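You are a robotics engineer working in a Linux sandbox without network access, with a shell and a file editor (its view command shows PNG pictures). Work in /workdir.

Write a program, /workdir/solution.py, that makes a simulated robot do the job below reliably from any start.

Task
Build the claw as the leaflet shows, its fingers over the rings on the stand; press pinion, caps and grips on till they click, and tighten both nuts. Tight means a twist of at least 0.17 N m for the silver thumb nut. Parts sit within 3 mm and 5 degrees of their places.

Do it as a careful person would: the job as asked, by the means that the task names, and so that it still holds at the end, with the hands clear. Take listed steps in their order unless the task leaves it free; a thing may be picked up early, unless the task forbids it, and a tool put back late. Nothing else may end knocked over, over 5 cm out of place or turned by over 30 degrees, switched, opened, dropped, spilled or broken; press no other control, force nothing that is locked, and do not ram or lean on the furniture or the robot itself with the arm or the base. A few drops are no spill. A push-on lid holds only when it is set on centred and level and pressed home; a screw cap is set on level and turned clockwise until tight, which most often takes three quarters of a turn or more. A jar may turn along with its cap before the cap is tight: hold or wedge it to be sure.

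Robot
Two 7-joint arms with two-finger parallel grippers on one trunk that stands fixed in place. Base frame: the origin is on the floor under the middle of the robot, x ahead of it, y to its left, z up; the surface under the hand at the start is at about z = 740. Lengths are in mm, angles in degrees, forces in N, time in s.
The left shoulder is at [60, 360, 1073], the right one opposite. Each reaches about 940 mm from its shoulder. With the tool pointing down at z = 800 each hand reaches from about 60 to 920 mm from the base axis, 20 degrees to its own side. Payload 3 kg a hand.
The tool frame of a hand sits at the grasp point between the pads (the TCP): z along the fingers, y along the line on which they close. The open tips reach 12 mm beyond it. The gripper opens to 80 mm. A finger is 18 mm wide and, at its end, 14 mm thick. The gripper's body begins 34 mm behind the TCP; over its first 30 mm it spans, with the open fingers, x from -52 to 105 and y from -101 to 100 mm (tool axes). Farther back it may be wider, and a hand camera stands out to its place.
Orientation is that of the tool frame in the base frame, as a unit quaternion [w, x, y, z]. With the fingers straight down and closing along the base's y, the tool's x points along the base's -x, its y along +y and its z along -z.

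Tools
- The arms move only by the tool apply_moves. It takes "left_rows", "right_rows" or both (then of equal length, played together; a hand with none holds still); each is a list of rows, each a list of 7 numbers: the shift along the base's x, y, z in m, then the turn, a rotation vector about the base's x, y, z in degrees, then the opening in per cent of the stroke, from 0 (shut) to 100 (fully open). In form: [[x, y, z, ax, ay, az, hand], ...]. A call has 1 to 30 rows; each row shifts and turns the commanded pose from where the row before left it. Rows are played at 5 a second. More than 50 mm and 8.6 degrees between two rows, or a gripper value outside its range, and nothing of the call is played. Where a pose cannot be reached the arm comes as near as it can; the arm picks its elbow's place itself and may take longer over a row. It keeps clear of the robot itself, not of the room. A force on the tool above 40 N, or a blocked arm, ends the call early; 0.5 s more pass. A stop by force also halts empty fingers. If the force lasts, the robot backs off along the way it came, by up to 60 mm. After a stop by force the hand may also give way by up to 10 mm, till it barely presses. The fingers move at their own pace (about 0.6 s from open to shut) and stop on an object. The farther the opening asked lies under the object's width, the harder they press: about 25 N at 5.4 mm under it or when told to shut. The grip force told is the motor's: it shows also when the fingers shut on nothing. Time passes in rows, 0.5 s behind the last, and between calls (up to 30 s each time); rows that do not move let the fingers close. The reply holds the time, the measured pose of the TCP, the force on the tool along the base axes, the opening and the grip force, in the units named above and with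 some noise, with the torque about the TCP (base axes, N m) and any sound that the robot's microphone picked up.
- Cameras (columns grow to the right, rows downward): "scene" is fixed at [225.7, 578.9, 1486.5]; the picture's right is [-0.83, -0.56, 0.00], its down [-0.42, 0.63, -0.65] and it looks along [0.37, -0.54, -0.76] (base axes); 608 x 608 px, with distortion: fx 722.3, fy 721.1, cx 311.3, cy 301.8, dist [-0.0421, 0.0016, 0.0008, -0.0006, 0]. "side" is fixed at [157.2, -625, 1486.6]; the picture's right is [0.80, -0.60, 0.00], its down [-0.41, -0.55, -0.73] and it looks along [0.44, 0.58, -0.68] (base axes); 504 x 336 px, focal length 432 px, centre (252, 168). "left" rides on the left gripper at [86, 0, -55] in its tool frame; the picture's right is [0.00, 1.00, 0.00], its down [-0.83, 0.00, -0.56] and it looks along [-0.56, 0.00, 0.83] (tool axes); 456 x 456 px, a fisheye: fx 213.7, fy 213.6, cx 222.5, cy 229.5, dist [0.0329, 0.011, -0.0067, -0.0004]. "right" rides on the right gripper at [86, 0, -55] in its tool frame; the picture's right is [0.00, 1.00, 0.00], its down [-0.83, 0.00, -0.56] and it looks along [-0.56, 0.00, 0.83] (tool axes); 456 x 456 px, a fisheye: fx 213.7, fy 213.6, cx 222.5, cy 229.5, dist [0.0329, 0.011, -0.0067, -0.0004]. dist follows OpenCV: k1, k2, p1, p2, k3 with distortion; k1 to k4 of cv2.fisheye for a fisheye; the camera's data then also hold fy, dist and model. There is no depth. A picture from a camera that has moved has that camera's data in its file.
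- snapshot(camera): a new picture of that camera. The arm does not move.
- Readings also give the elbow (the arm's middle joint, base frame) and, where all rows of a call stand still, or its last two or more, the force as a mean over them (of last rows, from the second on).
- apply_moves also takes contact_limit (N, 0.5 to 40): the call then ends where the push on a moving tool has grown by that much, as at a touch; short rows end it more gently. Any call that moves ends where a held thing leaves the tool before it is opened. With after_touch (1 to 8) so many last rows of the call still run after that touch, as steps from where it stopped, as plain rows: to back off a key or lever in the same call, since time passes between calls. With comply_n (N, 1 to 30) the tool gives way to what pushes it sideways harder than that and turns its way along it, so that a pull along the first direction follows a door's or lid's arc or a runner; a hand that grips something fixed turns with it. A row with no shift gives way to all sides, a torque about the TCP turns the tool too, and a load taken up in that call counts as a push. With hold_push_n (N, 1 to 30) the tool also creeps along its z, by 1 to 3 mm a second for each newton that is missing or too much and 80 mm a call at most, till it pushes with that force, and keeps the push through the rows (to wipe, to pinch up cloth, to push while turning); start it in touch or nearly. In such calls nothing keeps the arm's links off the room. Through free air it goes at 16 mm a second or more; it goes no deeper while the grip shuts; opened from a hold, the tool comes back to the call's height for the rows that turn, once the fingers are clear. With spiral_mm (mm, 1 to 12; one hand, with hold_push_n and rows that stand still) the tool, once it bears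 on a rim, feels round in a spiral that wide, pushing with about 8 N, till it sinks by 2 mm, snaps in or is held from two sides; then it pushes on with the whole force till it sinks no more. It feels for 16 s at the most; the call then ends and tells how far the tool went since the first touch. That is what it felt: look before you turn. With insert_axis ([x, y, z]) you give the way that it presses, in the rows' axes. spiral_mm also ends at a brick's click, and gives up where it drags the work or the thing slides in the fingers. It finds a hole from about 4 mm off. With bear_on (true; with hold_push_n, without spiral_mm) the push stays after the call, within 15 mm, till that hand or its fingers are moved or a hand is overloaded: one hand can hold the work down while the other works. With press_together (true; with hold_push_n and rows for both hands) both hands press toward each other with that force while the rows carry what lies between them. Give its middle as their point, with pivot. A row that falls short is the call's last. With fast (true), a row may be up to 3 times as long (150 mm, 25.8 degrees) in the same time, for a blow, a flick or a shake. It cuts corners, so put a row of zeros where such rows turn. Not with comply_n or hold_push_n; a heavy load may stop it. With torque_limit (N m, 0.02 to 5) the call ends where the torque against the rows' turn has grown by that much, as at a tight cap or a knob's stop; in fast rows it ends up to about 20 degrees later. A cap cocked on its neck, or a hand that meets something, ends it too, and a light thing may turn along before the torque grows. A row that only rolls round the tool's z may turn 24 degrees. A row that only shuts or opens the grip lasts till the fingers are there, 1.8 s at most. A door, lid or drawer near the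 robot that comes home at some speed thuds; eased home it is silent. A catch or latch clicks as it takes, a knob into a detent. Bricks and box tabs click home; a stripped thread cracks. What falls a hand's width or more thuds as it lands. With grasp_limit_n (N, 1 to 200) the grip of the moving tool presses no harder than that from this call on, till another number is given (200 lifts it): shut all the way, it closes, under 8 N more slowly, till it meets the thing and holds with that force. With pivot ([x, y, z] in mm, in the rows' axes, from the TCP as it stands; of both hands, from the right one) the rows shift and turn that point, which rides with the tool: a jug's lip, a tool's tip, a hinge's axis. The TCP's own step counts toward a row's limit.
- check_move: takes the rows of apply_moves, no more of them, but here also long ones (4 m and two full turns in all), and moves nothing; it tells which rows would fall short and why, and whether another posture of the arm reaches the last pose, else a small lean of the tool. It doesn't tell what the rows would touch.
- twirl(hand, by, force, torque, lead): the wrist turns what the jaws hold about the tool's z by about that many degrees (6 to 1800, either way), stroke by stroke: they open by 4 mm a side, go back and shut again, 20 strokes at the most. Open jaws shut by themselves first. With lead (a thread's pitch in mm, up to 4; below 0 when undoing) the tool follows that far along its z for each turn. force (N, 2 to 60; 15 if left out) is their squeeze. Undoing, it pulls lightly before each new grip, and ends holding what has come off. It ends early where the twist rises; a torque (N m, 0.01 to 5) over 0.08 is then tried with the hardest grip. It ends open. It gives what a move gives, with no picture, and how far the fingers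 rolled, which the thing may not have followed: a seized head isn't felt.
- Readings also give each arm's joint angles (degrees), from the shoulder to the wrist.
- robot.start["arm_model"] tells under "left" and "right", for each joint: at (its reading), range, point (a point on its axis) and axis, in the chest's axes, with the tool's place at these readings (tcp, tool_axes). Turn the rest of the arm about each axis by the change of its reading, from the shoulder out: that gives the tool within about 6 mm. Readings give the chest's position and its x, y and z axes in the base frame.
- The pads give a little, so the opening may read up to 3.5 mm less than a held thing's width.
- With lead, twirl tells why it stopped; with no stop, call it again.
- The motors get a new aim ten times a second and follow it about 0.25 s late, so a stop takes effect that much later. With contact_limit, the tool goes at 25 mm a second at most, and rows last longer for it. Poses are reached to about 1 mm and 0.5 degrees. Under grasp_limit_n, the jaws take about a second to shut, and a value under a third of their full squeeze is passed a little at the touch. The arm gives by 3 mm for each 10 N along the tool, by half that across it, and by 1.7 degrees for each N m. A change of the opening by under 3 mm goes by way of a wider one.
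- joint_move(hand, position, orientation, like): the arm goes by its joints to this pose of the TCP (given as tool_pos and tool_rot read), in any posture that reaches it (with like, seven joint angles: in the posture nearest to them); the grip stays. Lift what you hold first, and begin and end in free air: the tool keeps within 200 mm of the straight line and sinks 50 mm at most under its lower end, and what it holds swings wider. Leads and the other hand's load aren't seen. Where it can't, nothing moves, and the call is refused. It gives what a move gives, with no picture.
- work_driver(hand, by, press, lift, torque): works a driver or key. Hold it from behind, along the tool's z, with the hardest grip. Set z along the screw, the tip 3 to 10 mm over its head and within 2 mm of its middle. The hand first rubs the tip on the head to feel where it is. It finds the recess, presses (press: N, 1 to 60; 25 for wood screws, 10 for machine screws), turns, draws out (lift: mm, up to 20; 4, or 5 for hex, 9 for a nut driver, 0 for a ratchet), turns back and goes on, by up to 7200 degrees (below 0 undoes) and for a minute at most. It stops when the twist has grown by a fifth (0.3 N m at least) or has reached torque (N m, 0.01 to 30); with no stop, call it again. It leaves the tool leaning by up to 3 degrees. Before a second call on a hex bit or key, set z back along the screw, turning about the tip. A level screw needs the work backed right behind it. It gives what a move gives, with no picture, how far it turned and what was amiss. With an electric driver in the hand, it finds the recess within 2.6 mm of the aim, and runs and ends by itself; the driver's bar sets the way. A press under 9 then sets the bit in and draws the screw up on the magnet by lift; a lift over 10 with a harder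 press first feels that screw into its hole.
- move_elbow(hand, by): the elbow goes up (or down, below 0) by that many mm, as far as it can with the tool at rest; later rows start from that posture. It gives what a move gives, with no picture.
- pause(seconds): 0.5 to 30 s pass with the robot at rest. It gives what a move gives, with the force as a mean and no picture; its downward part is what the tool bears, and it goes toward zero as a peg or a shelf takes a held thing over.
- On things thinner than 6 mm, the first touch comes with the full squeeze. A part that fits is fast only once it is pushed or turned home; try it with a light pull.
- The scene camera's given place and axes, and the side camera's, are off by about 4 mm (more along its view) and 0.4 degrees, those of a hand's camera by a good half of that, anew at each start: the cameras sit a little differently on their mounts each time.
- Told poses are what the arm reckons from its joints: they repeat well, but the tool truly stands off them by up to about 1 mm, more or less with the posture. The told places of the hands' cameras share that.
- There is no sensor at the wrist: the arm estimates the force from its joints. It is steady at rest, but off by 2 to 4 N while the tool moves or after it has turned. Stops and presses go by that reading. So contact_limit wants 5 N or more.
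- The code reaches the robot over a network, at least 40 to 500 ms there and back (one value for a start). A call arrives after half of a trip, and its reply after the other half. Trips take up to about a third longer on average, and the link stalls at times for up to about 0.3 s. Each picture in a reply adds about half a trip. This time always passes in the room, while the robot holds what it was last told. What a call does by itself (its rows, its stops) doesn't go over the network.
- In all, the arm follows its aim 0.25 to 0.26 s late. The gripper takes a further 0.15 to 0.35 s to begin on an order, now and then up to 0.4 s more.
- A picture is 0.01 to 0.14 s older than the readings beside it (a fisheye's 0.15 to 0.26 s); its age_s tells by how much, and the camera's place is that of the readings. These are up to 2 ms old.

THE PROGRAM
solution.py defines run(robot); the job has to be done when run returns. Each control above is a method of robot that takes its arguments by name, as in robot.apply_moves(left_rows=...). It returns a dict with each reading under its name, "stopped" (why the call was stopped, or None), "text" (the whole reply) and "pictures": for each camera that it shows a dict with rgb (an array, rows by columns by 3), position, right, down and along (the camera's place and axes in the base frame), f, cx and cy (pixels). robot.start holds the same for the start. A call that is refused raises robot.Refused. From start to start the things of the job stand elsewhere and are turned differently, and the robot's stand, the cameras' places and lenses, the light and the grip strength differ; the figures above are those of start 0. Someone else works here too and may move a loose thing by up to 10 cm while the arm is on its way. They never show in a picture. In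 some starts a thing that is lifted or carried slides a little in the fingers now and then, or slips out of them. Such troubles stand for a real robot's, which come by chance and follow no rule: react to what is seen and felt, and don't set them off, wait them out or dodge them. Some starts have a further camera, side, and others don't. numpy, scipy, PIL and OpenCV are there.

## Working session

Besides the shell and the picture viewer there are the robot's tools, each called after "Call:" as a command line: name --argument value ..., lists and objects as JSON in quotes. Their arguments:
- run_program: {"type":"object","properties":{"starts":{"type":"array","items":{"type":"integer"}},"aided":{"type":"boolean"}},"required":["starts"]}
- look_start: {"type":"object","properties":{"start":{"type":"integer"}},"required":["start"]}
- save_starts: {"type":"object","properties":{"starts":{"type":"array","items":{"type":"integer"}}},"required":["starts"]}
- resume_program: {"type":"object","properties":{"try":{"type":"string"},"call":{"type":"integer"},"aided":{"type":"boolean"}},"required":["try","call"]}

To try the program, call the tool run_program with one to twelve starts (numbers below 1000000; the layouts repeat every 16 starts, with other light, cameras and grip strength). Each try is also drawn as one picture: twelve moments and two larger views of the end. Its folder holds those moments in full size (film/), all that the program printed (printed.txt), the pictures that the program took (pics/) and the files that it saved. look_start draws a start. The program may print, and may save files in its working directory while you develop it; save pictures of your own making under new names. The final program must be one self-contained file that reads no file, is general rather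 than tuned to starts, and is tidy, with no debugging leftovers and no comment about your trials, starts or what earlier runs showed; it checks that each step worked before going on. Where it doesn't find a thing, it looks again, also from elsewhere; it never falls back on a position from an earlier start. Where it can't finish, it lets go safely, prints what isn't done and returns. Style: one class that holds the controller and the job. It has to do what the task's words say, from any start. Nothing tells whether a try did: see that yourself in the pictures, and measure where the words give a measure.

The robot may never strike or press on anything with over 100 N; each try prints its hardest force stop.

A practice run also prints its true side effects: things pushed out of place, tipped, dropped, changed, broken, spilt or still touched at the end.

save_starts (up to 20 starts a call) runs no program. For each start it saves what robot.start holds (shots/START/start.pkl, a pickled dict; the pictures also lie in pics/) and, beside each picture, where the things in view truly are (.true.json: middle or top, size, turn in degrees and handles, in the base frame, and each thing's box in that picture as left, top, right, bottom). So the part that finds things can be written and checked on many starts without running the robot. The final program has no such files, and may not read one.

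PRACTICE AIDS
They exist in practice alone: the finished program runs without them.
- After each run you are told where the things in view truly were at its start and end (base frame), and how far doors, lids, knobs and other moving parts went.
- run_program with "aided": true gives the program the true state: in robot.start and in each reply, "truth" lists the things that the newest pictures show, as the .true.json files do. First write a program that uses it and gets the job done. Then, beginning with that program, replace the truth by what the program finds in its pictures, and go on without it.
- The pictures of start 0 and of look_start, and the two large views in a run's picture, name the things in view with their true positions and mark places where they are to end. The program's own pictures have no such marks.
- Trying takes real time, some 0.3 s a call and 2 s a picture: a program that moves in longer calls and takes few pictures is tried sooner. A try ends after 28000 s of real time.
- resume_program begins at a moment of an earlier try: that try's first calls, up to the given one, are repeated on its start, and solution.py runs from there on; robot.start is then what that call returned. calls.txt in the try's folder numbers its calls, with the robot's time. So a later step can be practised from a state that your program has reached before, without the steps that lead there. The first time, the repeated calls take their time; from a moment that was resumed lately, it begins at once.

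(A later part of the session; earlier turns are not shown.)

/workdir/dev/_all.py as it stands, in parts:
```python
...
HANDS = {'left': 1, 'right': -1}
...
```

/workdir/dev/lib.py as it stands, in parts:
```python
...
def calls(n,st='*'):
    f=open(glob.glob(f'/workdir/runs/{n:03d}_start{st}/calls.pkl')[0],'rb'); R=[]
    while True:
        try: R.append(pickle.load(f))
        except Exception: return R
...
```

```bash
cd /workdir && cat src/f_job.py
```

```text
# ---------------------------------------------------------------- the job

TRANSIT = DECK + 75
NUT_TORQUE = 0.25
DRAW = 40
# Where the left hand stops to look at the table, with the right one 480 mm beside it.
SWEEPS = [[(505, 360), (645, 360), (780, 360), (780, 120), (645, 120), (505, 120)],
          [(x, y) for y, row in ((0, 1), (240, -1), (480, 1)) for x in (430, 575, 720)[::row]]]


class Setback(Exception):
    """A step did not go as planned."""


class ClawBuilder:
    """Drives the two arms and builds the claw with them."""

    def __init__(self, robot):
        self.robot = robot
        self.readings = dict(robot.start)
        self.mount = dict.fromkeys(HANDS, MOUNT)
        self.offset = dict.fromkeys(HANDS, np.zeros(3))
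        self.opening = {hand: self.width(hand) for hand in HANDS}
        self.wood = {}
        self.stand = self.leaflet = self.carry = None
        self.trays, self.loose, self.built = [], [], []
        self.drawn = False

    # ------------------------------------------------------------ readings and moves

    def call(self, control, **arguments):
        try:
            reply = getattr(self.robot, control)(**arguments)
        except self.robot.Refused as refusal:
            raise Setback(f'{control} was refused: {refusal}') from refusal
        self.readings.update(reply)
        return reply

    def tool(self, hand):
        matrix = pose(*self.readings[hand + '_tool_pos'] + self.offset[hand])
        matrix[:3, :3] = Rotation.from_quat(np.roll(self.readings[hand + '_tool_rot'], -1)).as_matrix()
        return matrix

    def width(self, hand):
        return self.readings[hand + '_gripper_width']

    def force(self, hand):
        return np.array(self.readings[hand + '_wrist_force'])

    def row(self, hand, shift=(0, 0, 0), turn=(0, 0, 0)):
        return np.r_[np.divide(shift, 1000), turn, np.clip(self.opening[hand] / 0.8, 0, 100)].tolist()

    def rows(self, hand, here, goal, step=45.0):
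        """Rows that lead the tool from one pose to another, and one that lets it come to rest."""
        start, end, rows = coordinates(hand, here), coordinates(hand, goal), []
        count = int(max(np.linalg.norm((end - start)[:3]) / step, np.linalg.norm((end - start)[3:]) / 8)) + 1
        for values in np.linspace(start, end, count + 1)[1:]:
            there = from_coordinates(values)
            turn = untwist(there @ inverse(here))[3:]
            parts = int(np.linalg.norm(turn) / 8.55) + 1
            rows += [self.row(hand, (there - here)[:3, 3] / parts, turn / parts)] * parts
            here = there
        return rows + [self.row(hand)]

    def play(self, rows, **options):
        """Plays each hand's rows together; only a stop at a limit that was asked for is no setback."""
        count = max(map(len, rows.values()))
        rows = {hand + '_rows': own + [self.row(hand)] * (count - len(own)) for hand, own in rows.items()}
        for first in range(0, count, 30):
            reply = self.call('apply_moves', **{name: own[first:first + 30] for name, own in rows.items()}, **options)
            if reply['stopped']:
                if 'as much as was asked' not in reply['stopped']:
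                    raise Setback(reply['stopped'])
                break
        return reply

    def move(self, hand, *goals, step=45.0, rest=2, **options):
        rows = [row for here, goal in zip((self.tool(hand),) + goals, goals) for row in self.rows(hand, here, goal, step)]
        return self.play({hand: rows + [self.row(hand)] * rest}, **options)

    def sink(self, hand, goal, step=2.5):
        """Lowers the tool to the goal, or till it bears on something; returns how far it stays above the goal."""
        while True:
            before = self.tool(hand)[2, 3]
            stopped = self.move(hand, goal, step=step, rest=1, contact_limit=14)['stopped']
            above = self.tool(hand)[2, 3] - goal[2, 3]
            if not stopped or above < 1 or before - self.tool(hand)[2, 3] < 1:
                return above
            goal = raised(self.tool(hand), -above)

    def steer(self, hand, goal, height):
        """A pose at this height over the goal. It mends just a part of the tool's miss, as short moves overshoot."""
        return pose(*(raised(goal, height) - self.tool(hand))[:3, 3] * (0.6, 0.6, 1)) @ self.tool(hand)

    def jaws(self, hand, opening):
        self.opening[hand] = opening
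        self.play({hand: [self.row(hand)] * 2})

    def travel(self, hand, goal):
        """Goes over all things on the table to the goal, once the other hand has made room."""
        self.park(*HANDS.keys() - {hand})
        self.move(hand, *self.way(hand, goal))
        miss = untwist(inverse(goal) @ self.tool(hand))
        if np.abs(miss).max() > 4:
            raise Setback(f'the {hand} hand fell short of its goal')

    def way(self, hand, goal):
        up, over = (raised(tool, max(TRANSIT - tool[2, 3], 0)) for tool in (self.tool(hand), goal))
        between = map(from_coordinates, np.linspace(coordinates(hand, up), coordinates(hand, over), 16))
        if self.leaflet and min(clearance(hand, raised(tool, -20), 80, [self.leaflet]) for tool in between) < 5:
            return [up] + [pose(min(self.leaflet[1][0, 3] - 110 - tool[0, 3], 0)) @ tool for tool in (up, over)] + [over, goal]
        return [up, over, goal]

    def park(self, hand):
        goal = pointing(480, 410 * HANDS[hand], 1000)
        if np.linalg.norm((goal - self.tool(hand))[:3, 3]) > 60:
            self.move(hand, *self.way(hand, goal)[:-1], rest=0)

    # ------------------------------------------------------------ looking

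    def look(self, hand):
        lens = self.call('snapshot', camera=hand)['pictures'][hand]
        rgb, tool = lens['rgb'].astype(np.float32), self.tool(hand)
        return SimpleNamespace(rgb=rgb, grain=grain(rgb, 0.02), lens=lens, hand=hand, tool=tool,
                               camera=tool @ self.mount[hand], width=self.width(hand), wood=self.wood.get(hand))

    def sweep(self, stops):
        """Pictures of the whole table from both hands."""
        views = []
        self.opening = dict.fromkeys(HANDS, 80)
        for hand in HANDS:
            self.park(hand)
        for x, y in stops:
            goals = {'left': pointing(x, y, TABLE + 195), 'right': pointing(x, y - 480, TABLE + 195)}
            self.play({hand: self.rows(hand, self.tool(hand), goals[hand]) + [self.row(hand)] * 2 for hand in HANDS})
            views += [self.look(hand) for hand in HANDS]
        return views

    def calibrate(self, hand, views):
        """Finds the camera's mount from the jaws and from the stand seen from three sides; corrects the views."""
        close = []
        for yaw in (0, -80, -160):
            self.travel(hand, in_reach(hand, self.stand @ pointing(55 + yaw / 3, 0, 76, yaw * HANDS[hand])))
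            close.append(self.look(hand))
        mount = self.mount[hand]
        for _ in range(2):
            mount, stand = tune_mount(close, fit_mount(views + close, mount), self.stand)
        if hand == 'left':
            self.stand = raised(stand, DECK - stand[2, 3])
        self.mount[hand], self.offset[hand] = mount, (self.stand - stand)[:3, 3]
        note('mount', hand, untwist(inverse(MOUNT) @ mount), 'offset', self.offset[hand], 'vs pads', untwist(mount @ inverse(fit_mount(views + close, mount))))
        for view in views:
            view.tool = pose(*self.offset[hand]) @ view.tool
            view.camera = view.tool @ mount

    def survey(self):
        """Calibrates both cameras and finds everything on the table."""
        views = self.sweep(SWEEPS[0])
        whiten(views)
        own = {hand: [view for view in views if view.hand == hand] for hand in HANDS}
        for hand in HANDS:
            self.mount[hand], self.wood[hand] = fit_mount(own[hand], MOUNT), own[hand][0].wood
        for view in views:
            view.camera = view.tool @ self.mount[view.hand]
        self.stand = find_furniture(views)['stand'][0]
        for hand in HANDS:
            self.calibrate(hand, own[hand])
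        self.trays = [(SHAPES[kind], place) for kind, (place, _) in find_furniture(views).items() if kind != 'stand']
        self.leaflet = SHAPES['leaflet'], find_leaflet(views, self.stand) @ pose(roll=90)
        keep('setup', (self.mount, self.offset, self.wood, self.stand, [place for _, place in self.trays], self.leaflet[1]))
        self.take_stock(views, True)

    def work(self, but=None):
        """The stand and the parts on it."""
        return [(SHAPES['stand'], self.stand)] + solids([part for part in self.built if part is not but], self.stand)

    def relief(self, parts=()):
        relief = relief_of(self.trays + self.work() + solids(parts))
        paint(relief, apply(self.leaflet[1] @ pose(roll=-90), level(box(0, 400, -215, 215), 0)), TABLE + 250)
        return relief

    def take_stock(self, views, upright):
        """Adds to the known loose parts the missing ones that these views show."""
        wanted = Counter(kind for kind, _ in LEAFLET[len(self.built):]) - Counter(part.kind for part in self.loose)
        found = find_parts(views, self.relief(), wanted, self.loose, upright)
        note('stock', sum(wanted.values()), len(found), [f'{part.kind} {part.place[0, 3]:.0f},{part.place[1, 3]:.0f} {part.score:.2f} L{lean(part.place):.0f}' for part in found if len(found) < 5 or part.score < 0.3 or lean(part.place) > 1])
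        self.loose += found

    def find(self, kind):
        """The loose parts of this kind; where none is known, it looks over the table again."""
        for stops in SWEEPS + [None]:
            parts = [part for part in self.loose if part.kind == kind]
            if parts:
                return parts
            if stops:
                self.take_stock(self.sweep(stops), False)
        raise Setback(f'no {kind} is to be seen')

    def see_loose(self, part, view, reach):
        """Finds the exact place of a loose part; one that has gone is forgotten and looked for round about."""
        rest = [other for other in self.loose if other is not part]
        seen = fit_part([view], self.relief(), part.kind, part.rest, reach)
        note('  loose', untwist(inverse(part.place) @ seen.place), seen.score)
        keep('loose', (part.kind, seen.place, seen.score))
        if seen.score < (0.2 if part.kind == 'pinion' else 0.27):
            self.loose = rest
            self.look_round(view.hand, part.place[:3, 3])
            raise Setback(f'the {part.kind} is not where it was seen')
        part.place, part.rest = seen.place, seen.rest

    def look_round(self, hand, point):
        """Looks for missing parts near a point."""
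        self.opening[hand], views = 80, []
        for x, y in ((70, -35), (20, 35)):
            self.travel(hand, in_reach(hand, pointing(min(point[0] + x, 780), point[1] + y, TABLE + 180)))
            views.append(self.look(hand))
        self.take_stock(views, False)

    def see_held(self, view):
        """Finds where the carried part sits in the fingers."""
        carry = self.carry
        shape, place = SHAPES[carry.part.kind], view.tool @ carry.held
        if carry.part.kind == 'pinion':
            place = search([view], shape, [place @ pose(yaw=yaw) for yaw in range(-8, 9)], lattice(0, 1))[0][1]
        seen, share = refine([view], shape, place, (0.6, 0.3, 0.3, 0.3, 0.3, 1), frame=view.tool)
        moved = untwist(inverse(view.tool) @ seen @ inverse(carry.held))
        note('  held', moved, share, 'w', view.width)
        keep('held', (carry.part.kind, place, seen, share))
        if share < 0.22 or np.abs(moved[:5]).max() > 1.5:
            raise Setback(f'the {carry.part.kind} has shifted in the fingers')
        return inverse(view.tool) @ seen

    def see_stand(self, view, others):
        shape, others = SHAPES['stand'], self.work()[1:] + others
        for places in ([self.stand], [self.stand @ pose(x, y, 0, yaw) for x, y, yaw in product((-9, 0, 9), (-9, 0, 9), range(-6, 7))]):
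            place = search([view], shape, places, lattice(4.5, 0.5), others)[0][1]
            place, share = refine([view], shape, place, (2, 2, 0.3, 0, 0, 1), others, raised(place, DECK - place[2, 3]))
            note('  stand', untwist(inverse(self.stand) @ place)[[0, 1, 5]], 'z', place[2, 3] - DECK, share)
            if share > 0.35:
                self.stand = place
                keep('stand', place)
                return
        raise Setback('the stand is not where it was')

    def see_built(self, view, part, others):
        """Finds how a part on the stand lies within its play; returns the share of its outline that was seen."""
        (shift, turn), shape, place = PLAY[part.kind], SHAPES[part.kind], self.stand @ part.place
        others = self.work(part)[1:] + others
        places = [place @ pose(yaw=yaw) for yaw in np.arange(-3 * turn, 3 * turn + 0.1, 0.75)]
        start = search([view], shape, places, lattice(3 * shift, 0.5), others)[0][1]
        seen, share = refine([view], shape, start, (shift, shift, 0, 0, 0, turn), others, place)
        if share > 0.2:
            part.place = inverse(self.stand) @ seen
        note('  built', part.kind, untwist(inverse(self.stand @ part.seat) @ seen)[[0, 1, 5]], share)
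        keep('built', (part.kind, seen, share))
        return share

    # ------------------------------------------------------------ carrying

    def plan(self, part, seat=None):
        """The best way to carry a part to its seat or, without one, just to take it."""
        period = PERIODS[part.kind] or 15
        goals = {} if seat is None else {turn: self.stand @ seat @ pose(yaw=turn) for turn in range(0, 360, period)}
        there = [self.leaflet] + self.work()
        near = [other for other in self.loose if np.linalg.norm((other.place - part.place)[:3, 3]) < 260]
        return plan_carry(part, goals, there + self.trays + solids(near), there, apply(self.stand, (60, 0, 0)))

    def pick(self, plan):
        if plan.cost == np.inf or plan.part.tries > 8:
            raise Setback('the fingers find no good hold on the part')
        hand, part = plan.hand, plan.part
        note('pick', part.kind, hand, 'cost', plan.cost, 'at', part.place[:3, 3].round(), 'grasp', plan.grasp[:3, 3].round(1), 'tool', coordinates(hand, part.place @ plan.grasp)[3:].round(), 'open', plan.opening - plan.width, plan.release - plan.width)
        self.opening[hand] = plan.opening
        self.travel(hand, raised(part.place @ plan.grasp, 65))
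        self.see_loose(part, self.look(hand), 6)
        self.move(hand, raised(part.place @ plan.grasp, 22), step=20)
        self.see_loose(part, self.look(hand), 2)
        goal = part.place @ plan.grasp
        if self.sink(hand, goal, 5) > 3:
            raise Setback(f'the fingers met something beside the {part.kind}')
        self.jaws(hand, 0)
        x, _, z = (inverse(self.tool(hand)) @ goal)[:3, 3]
        note('  shut', untwist(inverse(self.tool(hand)) @ goal), 'w', self.width(hand), self.force(hand))
        if abs(self.width(hand) + 1 - plan.width) > 2.5:
            raise Setback(f'the fingers did not shut on the {part.kind}')
        self.loose = [other for other in self.loose if other is not part]
        self.carry, plan.held = plan, pose(x, 0, z) @ inverse(plan.grasp)
        keep('shutview', self.look(hand).tool)
        self.move(hand, raised(self.tool(hand), 25), step=10, rest=0)

    def let_go(self):
        """Opens the jaws and lifts them clear."""
        carry, self.carry = self.carry, None
        self.jaws(carry.hand, max(carry.release, self.width(carry.hand) + 3.3))
        self.move(carry.hand, raised(self.tool(carry.hand), 12), raised(self.tool(carry.hand), 45), step=12)

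    def free_spot(self, kind):
        """A spot of bare table within both hands' reach that has room for this part and the hand."""
        relief = self.relief(self.loose)
        radius = np.linalg.norm((SHAPES[kind].points - SHAPES[kind].centre)[:, :2], axis=1).max()
        spots = level(np.mgrid[390:601:5, -300:301:5].reshape(2, -1).T, TABLE)
        bare, low = (ndimage.distance_transform_edt(relief < TABLE + rise)[cells_of(spots)] for rise in (1, 30))
        away = np.linalg.norm(spots - (470, 20 * HANDS[self.carry.hand], TABLE), axis=1)
        scores = np.minimum(bare - radius, 35) + np.minimum(low - radius, 120) / 2 - away / 20
        return spots[np.where(spots[:, 1] * HANDS[self.carry.hand] > -150, scores, -np.inf).argmax()]

    def put_down(self):
        """Lays the carried part on a free spot, from where it can be taken anew."""
        hand, part, held = self.carry.hand, self.carry.part, self.carry.held
        seat = next(seat for kind, seat in LEAFLET[len(self.built):] if kind == part.kind)
        goal = plan_rest(hand, part.kind, held, self.carry.width, self.free_spot(part.kind), heading(self.stand @ seat))
        self.travel(hand, raised(goal, 20))
        above = self.sink(hand, goal, 4)
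        note('put down', (goal @ held)[:3, 3].round(), 'lean', lean(goal @ held), 'above', above)
        self.let_go()
        part.place = part.rest = pose(*(goal @ held)[:2, 3], TABLE, heading(goal @ held))
        part.tries += 1
        self.loose.append(part)

    # ------------------------------------------------------------ fitting

    def aim(self, kind, seat):
        """The seat as the play of the parts under and beside it has left it."""
        side = {part.kind.split()[-1]: part for part in self.built if part.seat[1, 3] * seat[1, 3] > 0}
        moved = {name: part.place @ inverse(part.seat) for name, part in side.items()}
        if kind == 'arm' and self.built[-1].kind == 'arm':
            return pose(*seat[:3, 3], (heading(seat) - heading(self.built[-1].place)) / 2)
        if kind == 'pinion':
            return pose(*apply(moved['servo'], seat[:3, 3]), heading(seat) - 1.8 * heading(moved['arm']))
        if kind in ('cap', 'grip'):
            return moved['finger'] @ seat
        if 'finger' in kind:
            due = np.array([apply(side[name].seat, (50, 0, 0)) for name in ('arm', 'link')])
            pins = np.array([apply(side[name].place, (50, 0, 0)) for name in ('arm', 'link')])
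            turn = np.degrees(np.cross(unit(due[1] - due[0]), unit(pins[1] - pins[0]))[2])
            return pose(*pins.mean(0), turn) @ pose(*-due.mean(0)) @ seat
        return seat

    def insert(self, seat):
        """Lines the carried part up with its seat and lowers it; returns the tool pose at which it is home."""
        hand, kind, turn = self.carry.hand, self.carry.part.kind, pose(yaw=self.carry.turn)
        entry = ENTRIES[kind] - DROPS.get(kind, 0)
        self.travel(hand, raised(self.stand @ self.aim(kind, seat) @ turn @ inverse(self.carry.held), entry + 20))
        view = self.look(hand)
        held = self.see_held(view)
        others = [(SHAPES[kind], view.tool @ held)]
        self.see_stand(view, others)
        for part in self.built:
            if part.kind in SUPPORTS.get(kind, ()) and (kind == 'arm' or part.seat[1, 3] * seat[1, 3] > 0):
                self.see_built(view, part, others)
        place = self.stand @ self.aim(kind, seat) @ turn
        ahead, aside = unit((place @ inverse(held))[:3, :2].T * (1, 1, 0))
        for forth, across, yaw in FEELS:
            home = pose(*forth * ahead + across * aside) @ place @ pose(yaw=yaw * TURNS.get(kind, 0)) @ inverse(held)
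            self.move(hand, raised(home, entry + 7), step=5)
            note('  over7', untwist(inverse(place) @ self.tool(hand) @ held))
            self.move(hand, self.steer(hand, home, entry + 1.5), step=3, rest=1)
            note('  over2', untwist(inverse(place) @ self.tool(hand) @ held), self.force(hand))
            above = self.sink(hand, self.steer(hand, home, entry - 4), 2)
            note('  entry', untwist(inverse(place) @ self.tool(hand) @ held), 'above', above, self.force(hand))
            if above < 1.5:
                self.sink(hand, raised(self.tool(hand), home[2, 3] - 1 - self.tool(hand)[2, 3] + above))
                note('  down ', untwist(inverse(place) @ self.tool(hand) @ held), self.force(hand))
                keep('downview', (self.look(hand).tool, held, place))
                if self.tool(hand)[2, 3] - home[2, 3] < (2.5 if kind not in PRESSED + ('nut',) else 6):
                    return home
            elif kind == 'nut':
                return home
            self.move(hand, raised(self.tool(hand), home[2, 3] + entry + 14 - self.tool(hand)[2, 3]), step=5)
            self.see_held(self.look(hand))
        raise Setback(f'the {kind} does not go onto its place')

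    def press(self, home):
        """Pushes the carried part on, harder and harder, till it clicks."""
        hand = self.carry.hand
        aim = home[2, 3] - 1
        for _ in range(7):
            aim -= 1.5
            reply = self.play({hand: [self.row(hand, (0, 0, -1.5)), self.row(hand)]})
            note('  press', (self.tool(hand) - home)[:3, 3], 'cmd', aim - home[2, 3], self.force(hand), [line for line in reply['text'].splitlines() if 'click' in line or 'sound' in line])
            clicked = 'click' in reply['text']
            if clicked or self.force(hand)[2] > 32:
                break
        self.play({hand: [self.row(hand, (0, 0, (self.tool(hand)[2, 3] - aim) / 2))] * 2})
        note('  PRESSED', clicked)

    def tighten(self):
        """Screws the carried nut down till it is tight."""
        hand = self.carry.hand
        for _ in range(3):
            reply = self.call('twirl', hand=hand, by=720, force=TWIRL[0], torque=NUT_TORQUE, lead=TWIRL[1])
            note('  twirl', TWIRL, (inverse(self.stand) @ self.tool(hand))[:3, 3], 'w', self.width(hand), self.force(hand), [line for line in reply['text'].splitlines() if not line.startswith(('left', 'right', 'chest', 'time'))])
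            keep('twirlview', self.look(hand).tool)
            if reply['stopped']:
                break

    def add(self, kind, seat):
        """Puts one part in its place, and checks that it sits there."""
        part = min(self.find(kind), key=lambda part: np.linalg.norm((self.stand @ seat - part.place)[:3, 3]))
        release = raised(seat, DROPS.get(kind, 0))
        plan = self.plan(part, release) if lean(part.place) < 4 else SimpleNamespace(cost=np.inf)
        while plan.cost > (1e3 if part.tries else 25):
            note('relocate', plan.cost)
            plan = self.plan(part)
            x, y, _ = (inverse(self.stand) @ part.place)[:3, 3]
            if plan.cost > 25 and not self.drawn and x > 100 and abs(y) < 160:
                self.draw_near()
                plan = self.plan(part)
            self.pick(plan)
            self.put_down()
            plan = self.plan(part, release)
        self.pick(plan)
        home = self.insert(release)
        if kind in PRESSED:
            self.press(home)
        if kind == 'nut':
            self.tighten()
        self.let_go()
        part.seat, part.place = seat, self.aim(kind, seat)
        self.built.append(part)
        view = self.look(plan.hand)
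        self.see_stand(view, [])
        self.see_built(view, part, [])

    def draw_near(self):
        """Draws the stand a little closer by its rear stud, between the trays; parts in its way are moved first."""
        self.drawn = True
        foot = level(SHAPES['stand'].prisms[1].points, -44)
        goal = max((self.stand @ pose(*polar(-DRAW, angle)) for angle in (0, -10, 10, -20, 20)),
                   key=lambda place: min(gap(apply(place, foot), self.trays), 4))
        for part in list(self.loose):
            if gap(apply(part.place, SHAPES[part.kind].points), [(SHAPES['stand'], goal)]) < 9:
                self.pick(self.plan(part))
                self.put_down()
        hand = 'left' if self.stand[1, 3] > 0 else 'right'
        grasp = pointing(-36, 0, 28.5 if self.built else 15, -90 * HANDS[hand])
        opening = self.opening[hand] = 32 if self.built else 16
        self.travel(hand, raised(self.stand @ grasp, 35))
        self.see_stand(self.look(hand), [])
        self.sink(hand, self.stand @ grasp, 5)
        self.jaws(hand, 0)
        self.move(hand, goal @ grasp, step=4)
        note('drawn', (goal - self.stand)[:3, 3], self.width(hand), self.force(hand))
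        self.stand = goal
        self.jaws(hand, opening)
        self.move(hand, raised(self.tool(hand), 45), step=15)
        self.see_stand(self.look(hand), [])

    def recover(self):
        """Frees the hand after a setback, and looks for a part that it has lost."""
        if self.carry:
            hand = self.carry.hand
            if self.width(hand) > 2.5:
                self.put_down()
            else:
                self.carry = None
                self.look_round(hand, self.tool(hand)[:3, 3])

    def build(self):
        self.survey()
        if max(spare_reach(hand, self.stand @ pointing(56, 0, 30)) for hand in HANDS) < 15:
            self.draw_near()
        setbacks = 0
        while len(self.built) < len(LEAFLET) and setbacks < 6:
            kind, seat = LEAFLET[len(self.built)]
            try:
                self.recover()
                note('=====', len(self.built), kind)
                self.add(kind, seat)
                setbacks = 0
            except Setback as setback:
                note('SETBACK', setback)
                setbacks += 1
        for hand in HANDS:
            self.park(hand)
        print('built', len(self.built))


def run(robot):
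    ClawBuilder(robot).build()
```

```bash
cd /workdir/dev && for f in build.py wrap.py x1.py ed.py lib.py lg.sh feel.py t2.py t3.py; do echo "=== $f"; cat $f; done; nproc; free -g
```

```text
=== build.py
import sys,glob
s=''.join(open(f).read() for f in sorted(glob.glob('/workdir/src/*.py')))
if sys.argv[1:]==['final']:
    import re
    s=''.join(l for l in s.splitlines(True) if not re.match(r'\s*(note|keep)\(',l))
else:
    for f in sys.argv[1:]: s+='\n'+open(f'/workdir/dev/{f}.py').read()
    s+=open('/workdir/dev/wrap.py').read()
open('/workdir/solution.py','w').write(s.rstrip()+'\n'); compile(s,'solution.py','exec'); print(len(s.splitlines()),'lines')
=== wrap.py


# ======== development only
import pickle as _pickle, time as _time
np.set_printoptions(suppress=True, linewidth=220, precision=2)
_LOG = open('log.txt', 'w')
_PKL = open('calls.pkl', 'wb')
_N = [0, 0.0]
def note(*a):
    print(f'[{_N[0]} {_N[1]:.0f}s]', *[round(float(x), 2) if isinstance(x, (float, np.floating)) else x for x in a], file=_LOG, flush=True)
def keep(tag, thing):
    _pickle.dump(dict(n=_N[0], name='keep', tag=tag, thing=thing), _PKL); _PKL.flush()
class _Enough(Exception): pass
class _Spy:
    def __init__(s, r):
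        s._r = r; s.start = r.start; s.Refused = r.Refused
        _pickle.dump(dict(n=0, name='start', args={}, reply=dict(r.start)), _PKL)
    def __getattr__(s, name):
        def f(**kw):
            _N[0] += 1
            if _N[1] > globals().get('LIMIT', 1e9): raise _Enough()
            try: r = getattr(s._r, name)(**kw)
            except s._r.Refused as e: note('REFUSED', name, str(e)[:300]); raise
            _N[1] = r.get('time', _N[1])
            _pickle.dump(dict(n=_N[0], name=name, args=kw, reply=dict(r)), _PKL); _PKL.flush()
            if r.get('stopped') and 'as much as was asked' not in r['stopped']: note('STOPPED', r['stopped'][:300])
            return r
        return f
_run = run
def run(robot):
    t = _time.process_time()
    try: _run(_Spy(robot))
    except _Enough: print('time limit')
    finally: note('cpu', _time.process_time() - t)
=== x1.py
LIMIT = 1300
_run0 = run
def run(robot):
    global TWIRL
    c = robot.start['truth'][0]['centre']
    key = {(698,-59):0,(688,-3):1}
    n = int(abs(c[0]) + abs(c[1]) + abs(robot.start['truth'][1]['centre'][0]))
    TWIRL = [(15, 1.0), None, (8, 0.8), (15, 2.0), None, (8, 1.5)][n % 6]
    if TWIRL is None: ClawBuilder.tighten = lambda self: None
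    _run0(robot)
=== ed.py
A,B,C,D,R,J=('/workdir/src/'+x+'.py' for x in('a_geometry','b_kit','c_vision','d_table','e_robot','f_job'))
def sub(f,a,b):
    s=open(f).read(); assert s.count(a)==1,(f,s.count(a),a); open(f,'w').write(s.replace(a,b))
def redef(f,name,text):
    """replace def name(...) block"""
    import re
    s=open(f).read(); m=re.search(r'^( *)def '+name+r'\(',s,re.M); assert m,name
    ind=len(m.group(1)); e=re.compile(r'\n+(?= {0,%d}\S)|\n*\Z'%ind).search(s,m.end())
    open(f,'w').write(s[:m.start()]+text.strip('\n')+s[e.start():])
=== lib.py
import glob,pickle,json,sys,time,os
sys.path.insert(0,'/workdir/dev')
open('/workdir/dev/_all.py','w').write(''.join(open(_f).read() for _f in sorted(glob.glob('/workdir/src/*.py'))))
exec(compile(open('/workdir/dev/_all.py').read(),'/workdir/dev/_all.py','exec'))
from cam import grid,out,getlog
np.set_printoptions(suppress=True,linewidth=220,precision=2)
NOM=MOUNT
def note(*a): print(*[round(float(x), 2) if isinstance(x, (float, np.floating)) else x for x in a])
def keep(*a): pass
def toolof(rd,h):
    T=np.eye(4); T[:3,:3]=Rotation.from_quat(rd[h+'_tool_rot'],scalar_first=True).as_matrix(); T[:3,3]=rd[h+'_tool_pos']; return T
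def mkview(l,mount=NOM):
    h=l['cam']; rd=l['read']; T=toolof(rd,h)
    rgb=l['pic']['rgb'].astype(np.float32)
    return SimpleNamespace(rgb=rgb,lens=l['pic'],tool=T,camera=T@mount,width=rd[h+'_gripper_width'],hand=h,grain=grain(rgb,0.02),tag=l['tag'])
def calls(n,st='*'):
    f=open(glob.glob(f'/workdir/runs/{n:03d}_start{st}/calls.pkl')[0],'rb'); R=[]
    while True:
        try: R.append(pickle.load(f))
        except Exception: return R
def shots(C):
    rd={}; R={}
    for c in C:
        if c['name']=='keep': continue
        if c['name']=='snapshot':
            h=c['args']['camera']; R[c['n']]=dict(cam=h,read=dict(rd),pic=c['reply']['pictures'][h],tag=c['n'],truth=c['reply'].get('truth'))
        else: rd.update(c['reply'])
    return R
def show(view,items,size=300,pad=8,text='',others=(),gain=1.0,draw=True):
    """items: list of (shape,place); crop round the first"""
    S=[outline(view,s,p,others) for s,p in items]
    at=pixels(view,apply(items[0][1],items[0][0].points)); at=np.clip(at,0,456); lo,hi=at.min(0),at.max(0); c=(lo+hi)/2; w=max(hi-lo)+2*pad; k=size/w
    M=np.array([[-k,0,size/2+k*c[0]],[0,-k,size/2+k*c[1]]]); im=np.clip(cv2.warpAffine(view.rgb,M,(size,size),flags=cv2.INTER_CUBIC)*gain,0,255).astype(np.uint8)
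    if draw:
      for s in S:
        for p in s.at@M[:,:2].T+M[:,2]: cv2.circle(im,tuple(np.round(p*16).astype(int)),12,(0,255,0),-1,cv2.LINE_AA,4)
    cv2.putText(im,text,(2,12),0,0.42,(255,0,255)); return im
TK={'blue servo':'servo','geared arm':'arm','straight link':'link','left claw finger':'left finger','right claw finger':'right finger','short brass spacer':'spacer','claw cover':'cover','red pinion':'pinion','push-on cap':'cap','rubber grip':'grip','silver thumb nut':'nut','claw body':'stand'}
TC={'servo':(-5.5,0),'arm':(18.3,0),'link':(25,0),'left finger':(49.5,-13.45),'right finger':(49.5,13.45),'stand':(45,0)}
def truepose(t):
    k=TK[t['name']]; c=TC.get(k,(0,0)); return k,pose(*t['centre'][:2],t['foot_top_z'][0]+(48 if k=='stand' else 0),t['yaw']+90)@pose(-c[0],-c[1])
def truth(st): return [truepose(t) for t in json.load(open(f'/workdir/shots/{st%16}/pics/000_scene.true.json'))['things']]
def views_of(C):
    S=shots(C); M,O,W=[c['thing'] for c in C if c.get('tag')=='setup'][0][:3]
    def get(n):
        l=S[n]; v=mkview(l,M[l['cam']]); v.tool=pose(*O[v.hand])@v.tool; v.camera=v.tool@M[v.hand]; v.wood=W[v.hand]; v.truth=l['truth']; return v
    return get
def starts_of(n): return sorted(int(d.split('start')[1]) for d in glob.glob(f'/workdir/runs/{n:03d}_start*'))
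=== lg.sh
#!/bin/bash
# lg.sh run start from to [grep]
awk -v a=$3 -v b=$4 '{n=substr($1,2)+0} n>=a&&n<=b' /workdir/runs/$(printf %03d $1)_start$2/log.txt | grep -E "${5:-.}" | sed -E 's/^\[([0-9]+) [0-9]+s\]/\1/; s/(\.[0-9])[0-9]([] ])/\1\2/g; s/-?0\. /0 /g; s/\[ +/[/g' | tr -s ' ' | cut -c1-150
=== feel.py
import glob,re,sys,collections
R=collections.defaultdict(list)
for d in sorted(glob.glob(f'/workdir/runs/{int(sys.argv[1]):03d}_start*')):
    st=d.split('start')[1]; cur=None
    for l in open(d+'/log.txt'):
        w=l.split()
        if len(w)<3: continue
        if w[2]=='pick':
            k=w[4] if w[4]=='finger' else w[3]; t=[float(x) for x in re.search(r'tool \[(.*?)\]',l).group(1).split()]; cur=[st,w[0][1:],round((t[0]**2+t[1]**2)**.5),'']; R[k].append(cur)
        if w[2]=='entry': cur[3]+='y' if float(l.split('above')[1].split()[0])<1.5 else 'n'
for k,A in R.items():
    A=[a for a in A if a[3]]; print(k,sum(a[3]=='y' for a in A),'/',len(A),' '.join(f'{a[0]}:{a[1]}(t{a[2]}){a[3]}' for a in A if a[3]!='y' and k!='nut'))
=== t2.py
from lib import *
M6=pickle.load(open('mm6.pkl','rb'))
N=Counter(k for k,_ in LEAFLET)
FF=pickle.load(open('ff.pkl','rb')) if os.path.exists('ff.pkl') else {}
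PP={}
for st in range(12):
    V=[mkview(l,pose(.3,0,-1.5)@M6[st,l['cam']]) for l in getlog(6,st)]; whiten(V)
    if st not in FF: F=find_furniture(V); FF[st]=F,find_leaflet(V,F['stand'][0]); pickle.dump(FF,open('ff.pkl','wb'))
    F,Lf=FF[st]; t=time.time()
    relief=relief_of([(SHAPES[k],F[k][0]) for k in F]); paint(relief,apply(Lf,level(box(0,400,-215,215),0)),990)
    P=find_parts(V,relief,N,[],True); PP[st]=P
    err=[(k,round(e,1)) for k,T in truth(st) if k!='stand' for e in [min([np.linalg.norm((T-p.place)[:3,3]) for p in P if p.kind==k]+[999])] if e>2.5]
    print(st,round(time.time()-t,1),len(P),'low',[(p.kind,round(p.score,2)) for p in P if p.score<.33],'err',err,'lean',[(p.kind,round(lean(p.place))) for p in P if lean(p.place)>1],flush=True)
pickle.dump(PP,open('pp.pkl','wb'))
=== t3.py
from lib import *
FF=pickle.load(open('ff.pkl','rb')); PP=pickle.load(open('pp.pkl','rb'))
for st in [int(a) for a in sys.argv[1:]]:
    b=ClawBuilder.__new__(ClawBuilder); F,Lf=FF[st]
    b.stand=F['stand'][0]; b.trays=[(SHAPES[k],F[k][0]) for k in F if k!='stand']; b.leaflet=SHAPES['leaflet'],Lf@pose(roll=90); b.loose=list(PP[st]); b.built=[]
    if st==10: b.stand=b.stand@pose(-40)
    t=time.time(); o=[]
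    for kind,seat in LEAFLET:
        part=min(b.find(kind),key=lambda p:np.linalg.norm((b.stand@seat-p.place)[:3,3])); t1=time.time()
        p=b.plan(part,raised(seat,DROPS.get(kind,0))) if lean(part.place)<4 else SimpleNamespace(cost=np.inf)
        def d(p): return f"{p.cost:.0f}"+(f"{p.hand[0]} t{180-lean(p.grasp):.0f} o{p.opening-p.width:.0f}/{p.release-p.width:.0f}" if p.cost<np.inf else '')
        s=f"{kind[:6]} {d(p)}".replace(' t0','').replace(' o10/10','')
        if p.cost>25:
            p=b.plan(part); s+=' REL '+d(p); x,y,_=(inverse(b.stand)@part.place)[:3,3]
            if p.cost>25 and x>100 and abs(y)<160: b.stand=b.stand@pose(-40); s+=' DRAW '+d(b.plan(part))
        elif p.cost<13: s=''
        if time.time()-t1>4: s+=f' ({time.time()-t1:.0f}s)'
        o.append(s); b.loose=[x for x in b.loose if x is not part]; part.seat=part.place=seat; b.built.append(part)
    print(st,f'{time.time()-t:.0f}s',' | '.join(x for x in o if x),flush=True)
2
               total        used        free      shared  buff/cache   available
Mem:               3           0           2           0           1           3
Swap:              0           0           0
```

```bash
cd /workdir && ls runs/010_start2 runs/010_start2/film | head -40; ls v | head -80 | tr '\n' ' '; cat runs/010_start2/printed.txt | tail -5
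```

```text
runs/010_start2:
calls.pkl
calls.txt
film
film.png
log.txt
pics
printed.txt
solution.py

runs/010_start2/film:
00_0s.png
01_27s.png
02_106s.png
03_135s.png
04_180s.png
05_228s.png
06_318s.png
07_399s.png
08_560s.png
09_824s.png
10_1141s.png
11_1295s.png
a.png all.png b.png scene0.png scene1.png scene2.png scene3.png side0.png side1.png side2.png side3.png built 19
```

View /workdir/start0/pics/000_scene.png

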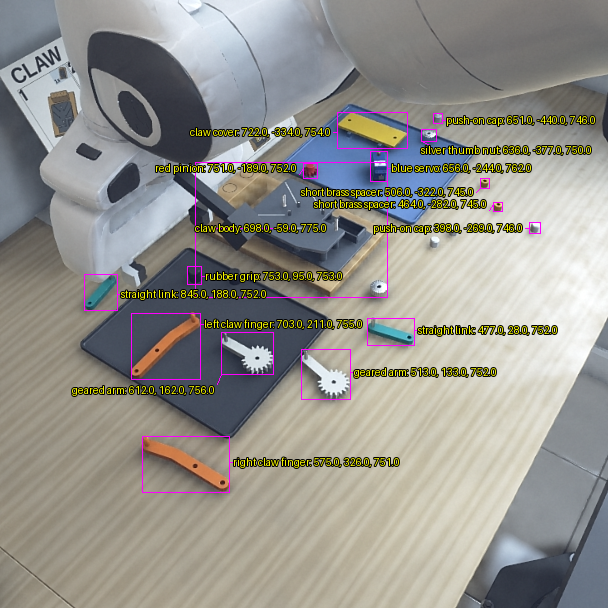

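View /workdir/runs/010_start2/film.png

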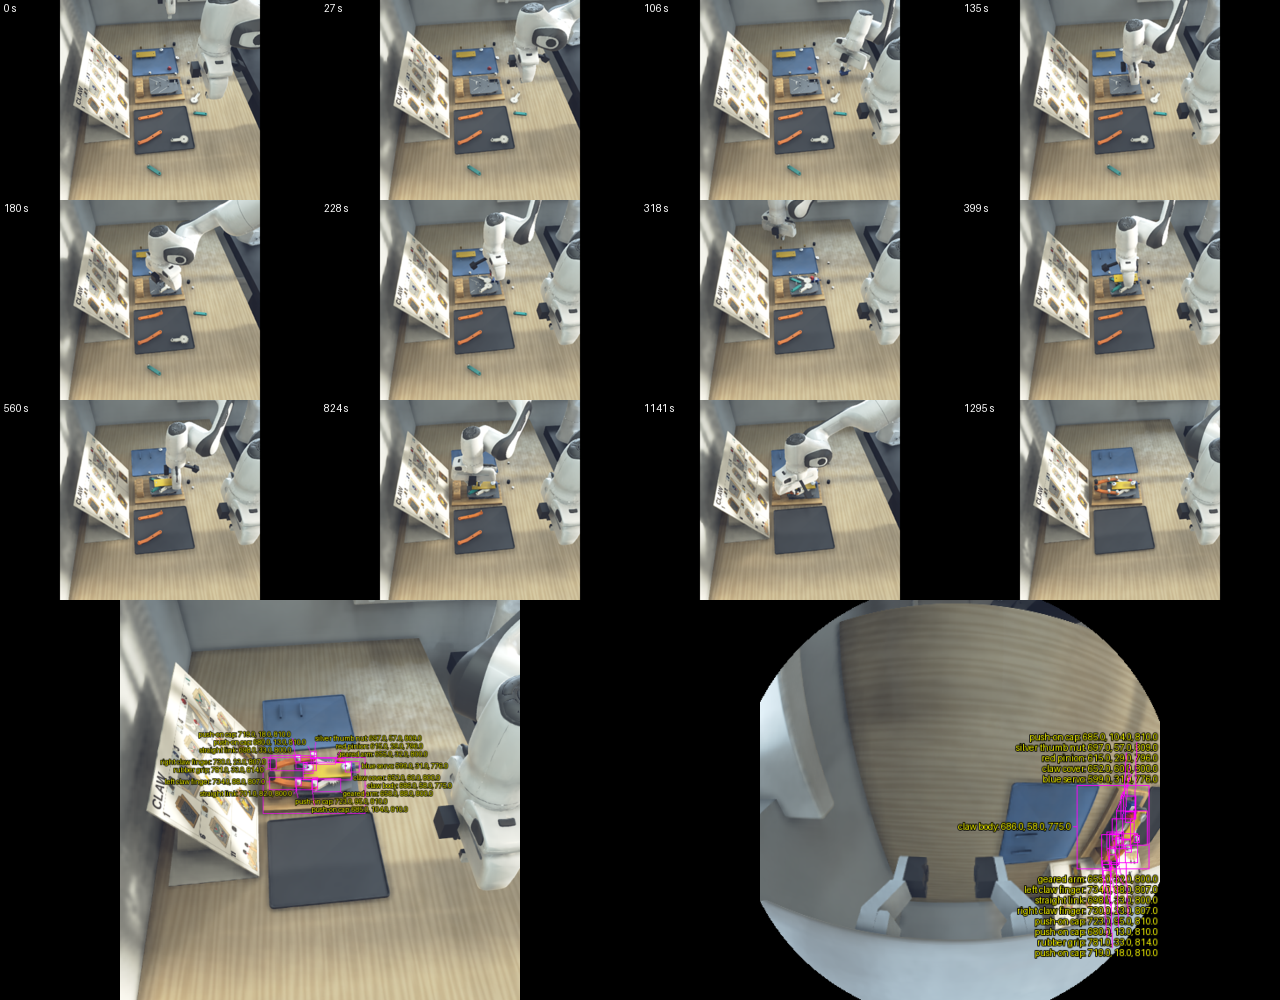

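```bash
cd /workdir && for s in 0 2 5 8 9 11 13 14; do echo "-- $s"; grep -E "twirl" runs/010_start$s/log.txt | sed -E 's/^\[([0-9]+) ([0-9]+)s\]/\1 \2s/' | tr -s ' ' | cut -c1-330; done
```

```text
-- 0
233 517s twirl (15, 2.0) [-35. 0.27 32.67] w 37.0 [ 0.4 -1.1 -0.2] ['fingers rolled: 720.0', 'strokes: 5']
235 567s twirl (15, 2.0) [-37.04 1.92 30.97] w 35.8 [ 0.8 -1.4 -1.5] ['fingers rolled: 720.0', 'strokes: 5']
237 618s twirl (15, 2.0) [-38.31 4.28 30.57] w 35.8 [ 1. -1.7 -1. ] ['fingers rolled: 720.0', 'strokes: 5']
-- 2
257 506s twirl (8, 0.8) [-34.04 -0.32 31.09] w 37.6 [-4.3 5.5 -1.1] ['fingers rolled: 720.0', 'strokes: 5']
259 560s twirl (8, 0.8) [-33.64 -0.82 29.09] w 37.0 [-5.2 5.7 -1.2] ['fingers rolled: 720.0', 'strokes: 5']
261 635s twirl (8, 0.8) [-28.24 -0.62 28.29] w 0.0 [-3.3 0.9 -2.9] ['fingers rolled: 620.0', 'strokes: 4', 'stopped: the grip shut on nothing']
279 716s twirl (8, 0.8) [55.59 -1.15 32.46] w 37.0 [-1. -0.8 -0.8] ['fingers rolled: 720.0', 'strokes: 6']
281 770s twirl (8, 0.8) [55.6 -1.35 29.76] w 36.0 [-0.4 0.1 -1.8] ['fingers rolled: 720.0', 'strokes: 6']
283 824s twirl (8, 0.8) [55.55 -2.16 27.26] w 36.0 [ 1.2 1.1 -0.9] ['fingers rolled: 720.0', 'strokes: 6']
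-- 5
231 487s twirl (15, 1.0) [-34.4 -0.25 30.64] w 37.0 [-1.6 1.4 0.1] ['fingers rolled: 720.0', 'strokes: 5']
233 539s twirl (15, 1.0) [-35.09 -0.95 28.54] w 37.0 [-0.8 3.7 -1.6] ['fingers rolled: 720.0', 'strokes: 5']
235 587s twirl (15, 1.0) [-27.77 -2.78 28.24] w 0.0 [-1.8 3.5 -1.3] ['fingers rolled: 260.0', 'strokes: 2', 'stopped: the grip shut on nothing']
268 705s twirl (15, 1.0) [56.13 0.75 31.1 ] w 36.0 [-0.1 0.2 -1. ] ['fingers rolled: 720.0', 'strokes: 6']
270 759s twirl (15, 1.0) [55.93 0.64 30.5 ] w 35.8 [ 1.6 -1.1 -1.9] ['fingers rolled: 720.0', 'strokes: 6']
272 810s twirl (15, 1.0) [55.11 0.99 29.6 ] w 35.8 [2. 0.6 0.1] ['fingers rolled: 720.0', 'strokes: 6']
-- 8
254 502s twirl (8, 0.8) [-32.85 1.23 28.97] w 36.1 [ 3.7 -3.1 0.6] ['fingers rolled: 720.0', 'strokes: 5']
256 554s twirl (8, 0.8) [-32.31 2.45 28.47] w 35.6 [2.6 1.9 3.1] ['fingers rolled: 720.0', 'strokes: 5']
258 621s twirl (8, 0.8) [-26.87 -0.3 30.67] w 80.1 [ 2.1 -1.5 0.1] ['fingers rolled: 500.0', 'strokes: 5']
291 727s twirl (8, 0.8) [55.72 0.18 30.66] w 36.1 [-0.2 -0.2 0.3] ['fingers rolled: 720.0', 'strokes: 6']
293 780s twirl (8, 0.8) [55.42 0.19 30.36] w 36.1 [-0.3 0.1 -0.5] ['fingers rolled: 720.0', 'strokes: 6']
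295 833s twirl (8, 0.8) [55.33 0.29 29.46] w 36.1 [ 0.8 -0.5 -0.9] ['fingers rolled: 720.0', 'strokes: 6']
-- 9
289 575s twirl (8, 1.5) [-33.85 -0.26 32.96] w 37.6 [-0.7 -4. 3.3] ['fingers rolled: 720.0', 'strokes: 5']
291 628s twirl (8, 1.5) [-32.66 -0.47 32.56] w 37.0 [-1. -4.1 3.2] ['fingers rolled: 720.0', 'strokes: 6']
293 682s twirl (8, 1.5) [-33.36 -0.87 32.26] w 36.1 [-0.5 -4.4 2.7] ['fingers rolled: 720.0', 'strokes: 6']
312 760s twirl (8, 1.5) [56.03 -0.75 33.75] w 36.0 [ 0.4 -0.1 -0.8] ['fingers rolled: 720.0', 'strokes: 6']
314 813s twirl (8, 1.5) [56.93 -0.65 33.65] w 36.1 [ 0.3 -0.7 -0.4] ['fingers rolled: 720.0', 'strokes: 6']
316 865s twirl (8, 1.5) [56.83 -0.65 32.75] w 36.2 [-0.7 1. -0.6] ['fingers rolled: 720.0', 'strokes: 6']
-- 11
250 590s twirl (8, 0.8) [-34.96 -0.48 32.27] w 36.9 [-6.6 1.6 -1.5] ['fingers rolled: 720.0', 'strokes: 5']
252 645s twirl (8, 0.8) [-34.76 -0.88 30.77] w 36.0 [-6.3 2.4 -0.9] ['fingers rolled: 720.0', 'strokes: 6']
254 698s twirl (8, 0.8) [-34.87 -1.58 28.87] w 36.0 [-6.6 1.5 -1.8] ['fingers rolled: 720.0', 'strokes: 6']
272 781s twirl (8, 0.8) [55.67 -0.84 32.94] w 36.6 [-1.7 -0.6 -1. ] ['fingers rolled: 720.0', 'strokes: 6']
274 835s twirl (8, 0.8) [55.96 -1.25 29.94] w 36.9 [-0.9 -1. -0.2] ['fingers rolled: 720.0', 'strokes: 6']
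276 891s twirl (8, 0.8) [55.86 -1.54 28.24] w 36.0 [-0.9 -0.6 -0.2] ['fingers rolled: 720.0', 'strokes: 6']
-- 13
244 470s twirl (8, 1.5) [-25.17 0.51 27.24] w 12.8 [ 0.4 2.5 -3.2] ['fingers rolled: 260.0', 'strokes: 2', 'stopped: the grip shut on nothing']
-- 14
```

```bash
cd /workdir/dev && cat > q.py <<'EOF'
from lib import *
C=calls(10,8)
for c in C:
    if c['name']=='twirl' and c['n']==258: print(c['reply']['text']); print({k:v for k,v in c['reply'].items() if k not in('text','truth') and not k.startswith(('left','right','chest'))})
# torque about z at rest in free air
for st in (2,8,9):
    C=calls(10,st); T=[]
    for c in C:
        if c['name']=='apply_moves':
            for h in HANDS:
                if h+'_rows' in c['args']:
                    T.append((sum(r[5] for r in c['args'][h+'_rows']),c['reply'][h+'_torque'][2]))
    T=np.array(T)
    for nm,m in(('pos',T[:,0]>10),('neg',T[:,0]<-10),('none',abs(T[:,0])<1)): print(st,nm,m.sum(),T[m,1].mean().round(3),T[m,1].std().round(3))
    print([ (c['n'],[c['reply'][c['args']['hand']+'_torque'][2], c['reply'][c['args']['hand']+'_joint angles'][6]]) for c in C if c['name']=='twirl'])
EOF
python q.py; ./lg.sh 10 9 270 340 'built|stand|====='
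```

```text
time: 620.7
left_tool_pos: [480.3, 409.7, 999.5]
left_tool_rot: [0.0, 0.0, 1.0, -0.002]
left_wrist_force: [-0.4, 1.8, -0.8]
left_mean force: [-0.42, 2.13, -0.87]
left_torque: [-0.23, -0.12, 0.08]
left_gripper_width: 21.8
left_gripper_force: 0.0
left_joint angles: [-39.9, -18.8, 33.1, 147.0, 13.6, 49.7, -17.1]
left_elbow: [61.2, 301.9, 1394.1]
right_tool_pos: [662.7, 61.3, 818.6]
right_tool_rot: [-0.014, -0.279, 0.96, -0.001]
right_wrist_force: [2.1, -1.5, 0.1]
right_mean force: [1.76, -1.43, -0.05]
right_torque: [0.16, -0.32, 0.0]
right_gripper_width: 80.1
right_gripper_force: 0.0
right_joint angles: [28.3, 52.7, 8.9, 76.0, -8.4, 53.5, 6.6]
right_elbow: [318.9, -206.1, 1199.9]
chest position: [-0.2, -0.1, 1072.9]
chest axes: [[1.0, 0.0, 0.0], [0.0, 1.0, 0.0], [0.0, 0.0, 1.0]]
fingers rolled: 500.0
strokes: 5
{'stopped': None, 'time': 620.7, 'fingers rolled': 500.0, 'strokes': 5, 'pictures': {}}
2 pos 28 0.032 0.144
2 neg 27 -0.056 0.199
2 none 328 -0.027 0.139
[(257, [-0.22, 40.4]), (259, [-0.01, 42.3]), (261, [-0.16, -46.2]), (279, [0.08, -42.2]), (281, [-0.03, -41.6]), (283, [-0.01, -40.9])]
8 pos 39 -0.061 0.1
8 neg 29 0.056 0.139
8 none 307 0.008 0.106
[(254, [0.09, 46.6]), (256, [-0.08, 43.6]), (258, [0.0, 6.6]), (291, [-0.13, -41.2]), (293, [-0.09, -43.9]), (295, [-0.09, -45.1])]
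9 pos 34 -0.049 0.211
9 neg 28 -0.058 0.197
9 none 341 -0.02 0.133
[(289, [-0.33, 39.5]), (291, [-0.3, 40.0]), (293, [-0.32, 40.4]), (312, [-0.01, -42.4]), (314, [-0.15, -40.2]), (316, [-0.18, -38.6])]
275 stand [0.0 -0.4 0.2] z -0.0 0.53
275 built cover [0.6 0.2 0.0] 0.69
275 ===== 9 nut
285 stand [-0.0 0.3 -0.0] z -0.2 0.57
297 stand [0.7 -1.0 0.2 ] z -0.2 0.59
297 built nut [2.1 0.1 0 ] 0.68
297 ===== 10 nut
307 stand [0 0.4 -0.0] z 0.0 0.59
320 stand [0.9 -0.7 0.1] z 0.3 0.64
320 built nut [0.1 0 0 ] 0.62
320 ===== 11 left finger
331 stand [0.1 1.1 -0.6] z -0.1 0.48
331 built arm [0.6 0.1 -11.8] 0.0
331 built link [0.0 0.1 6.9] 0.43
```

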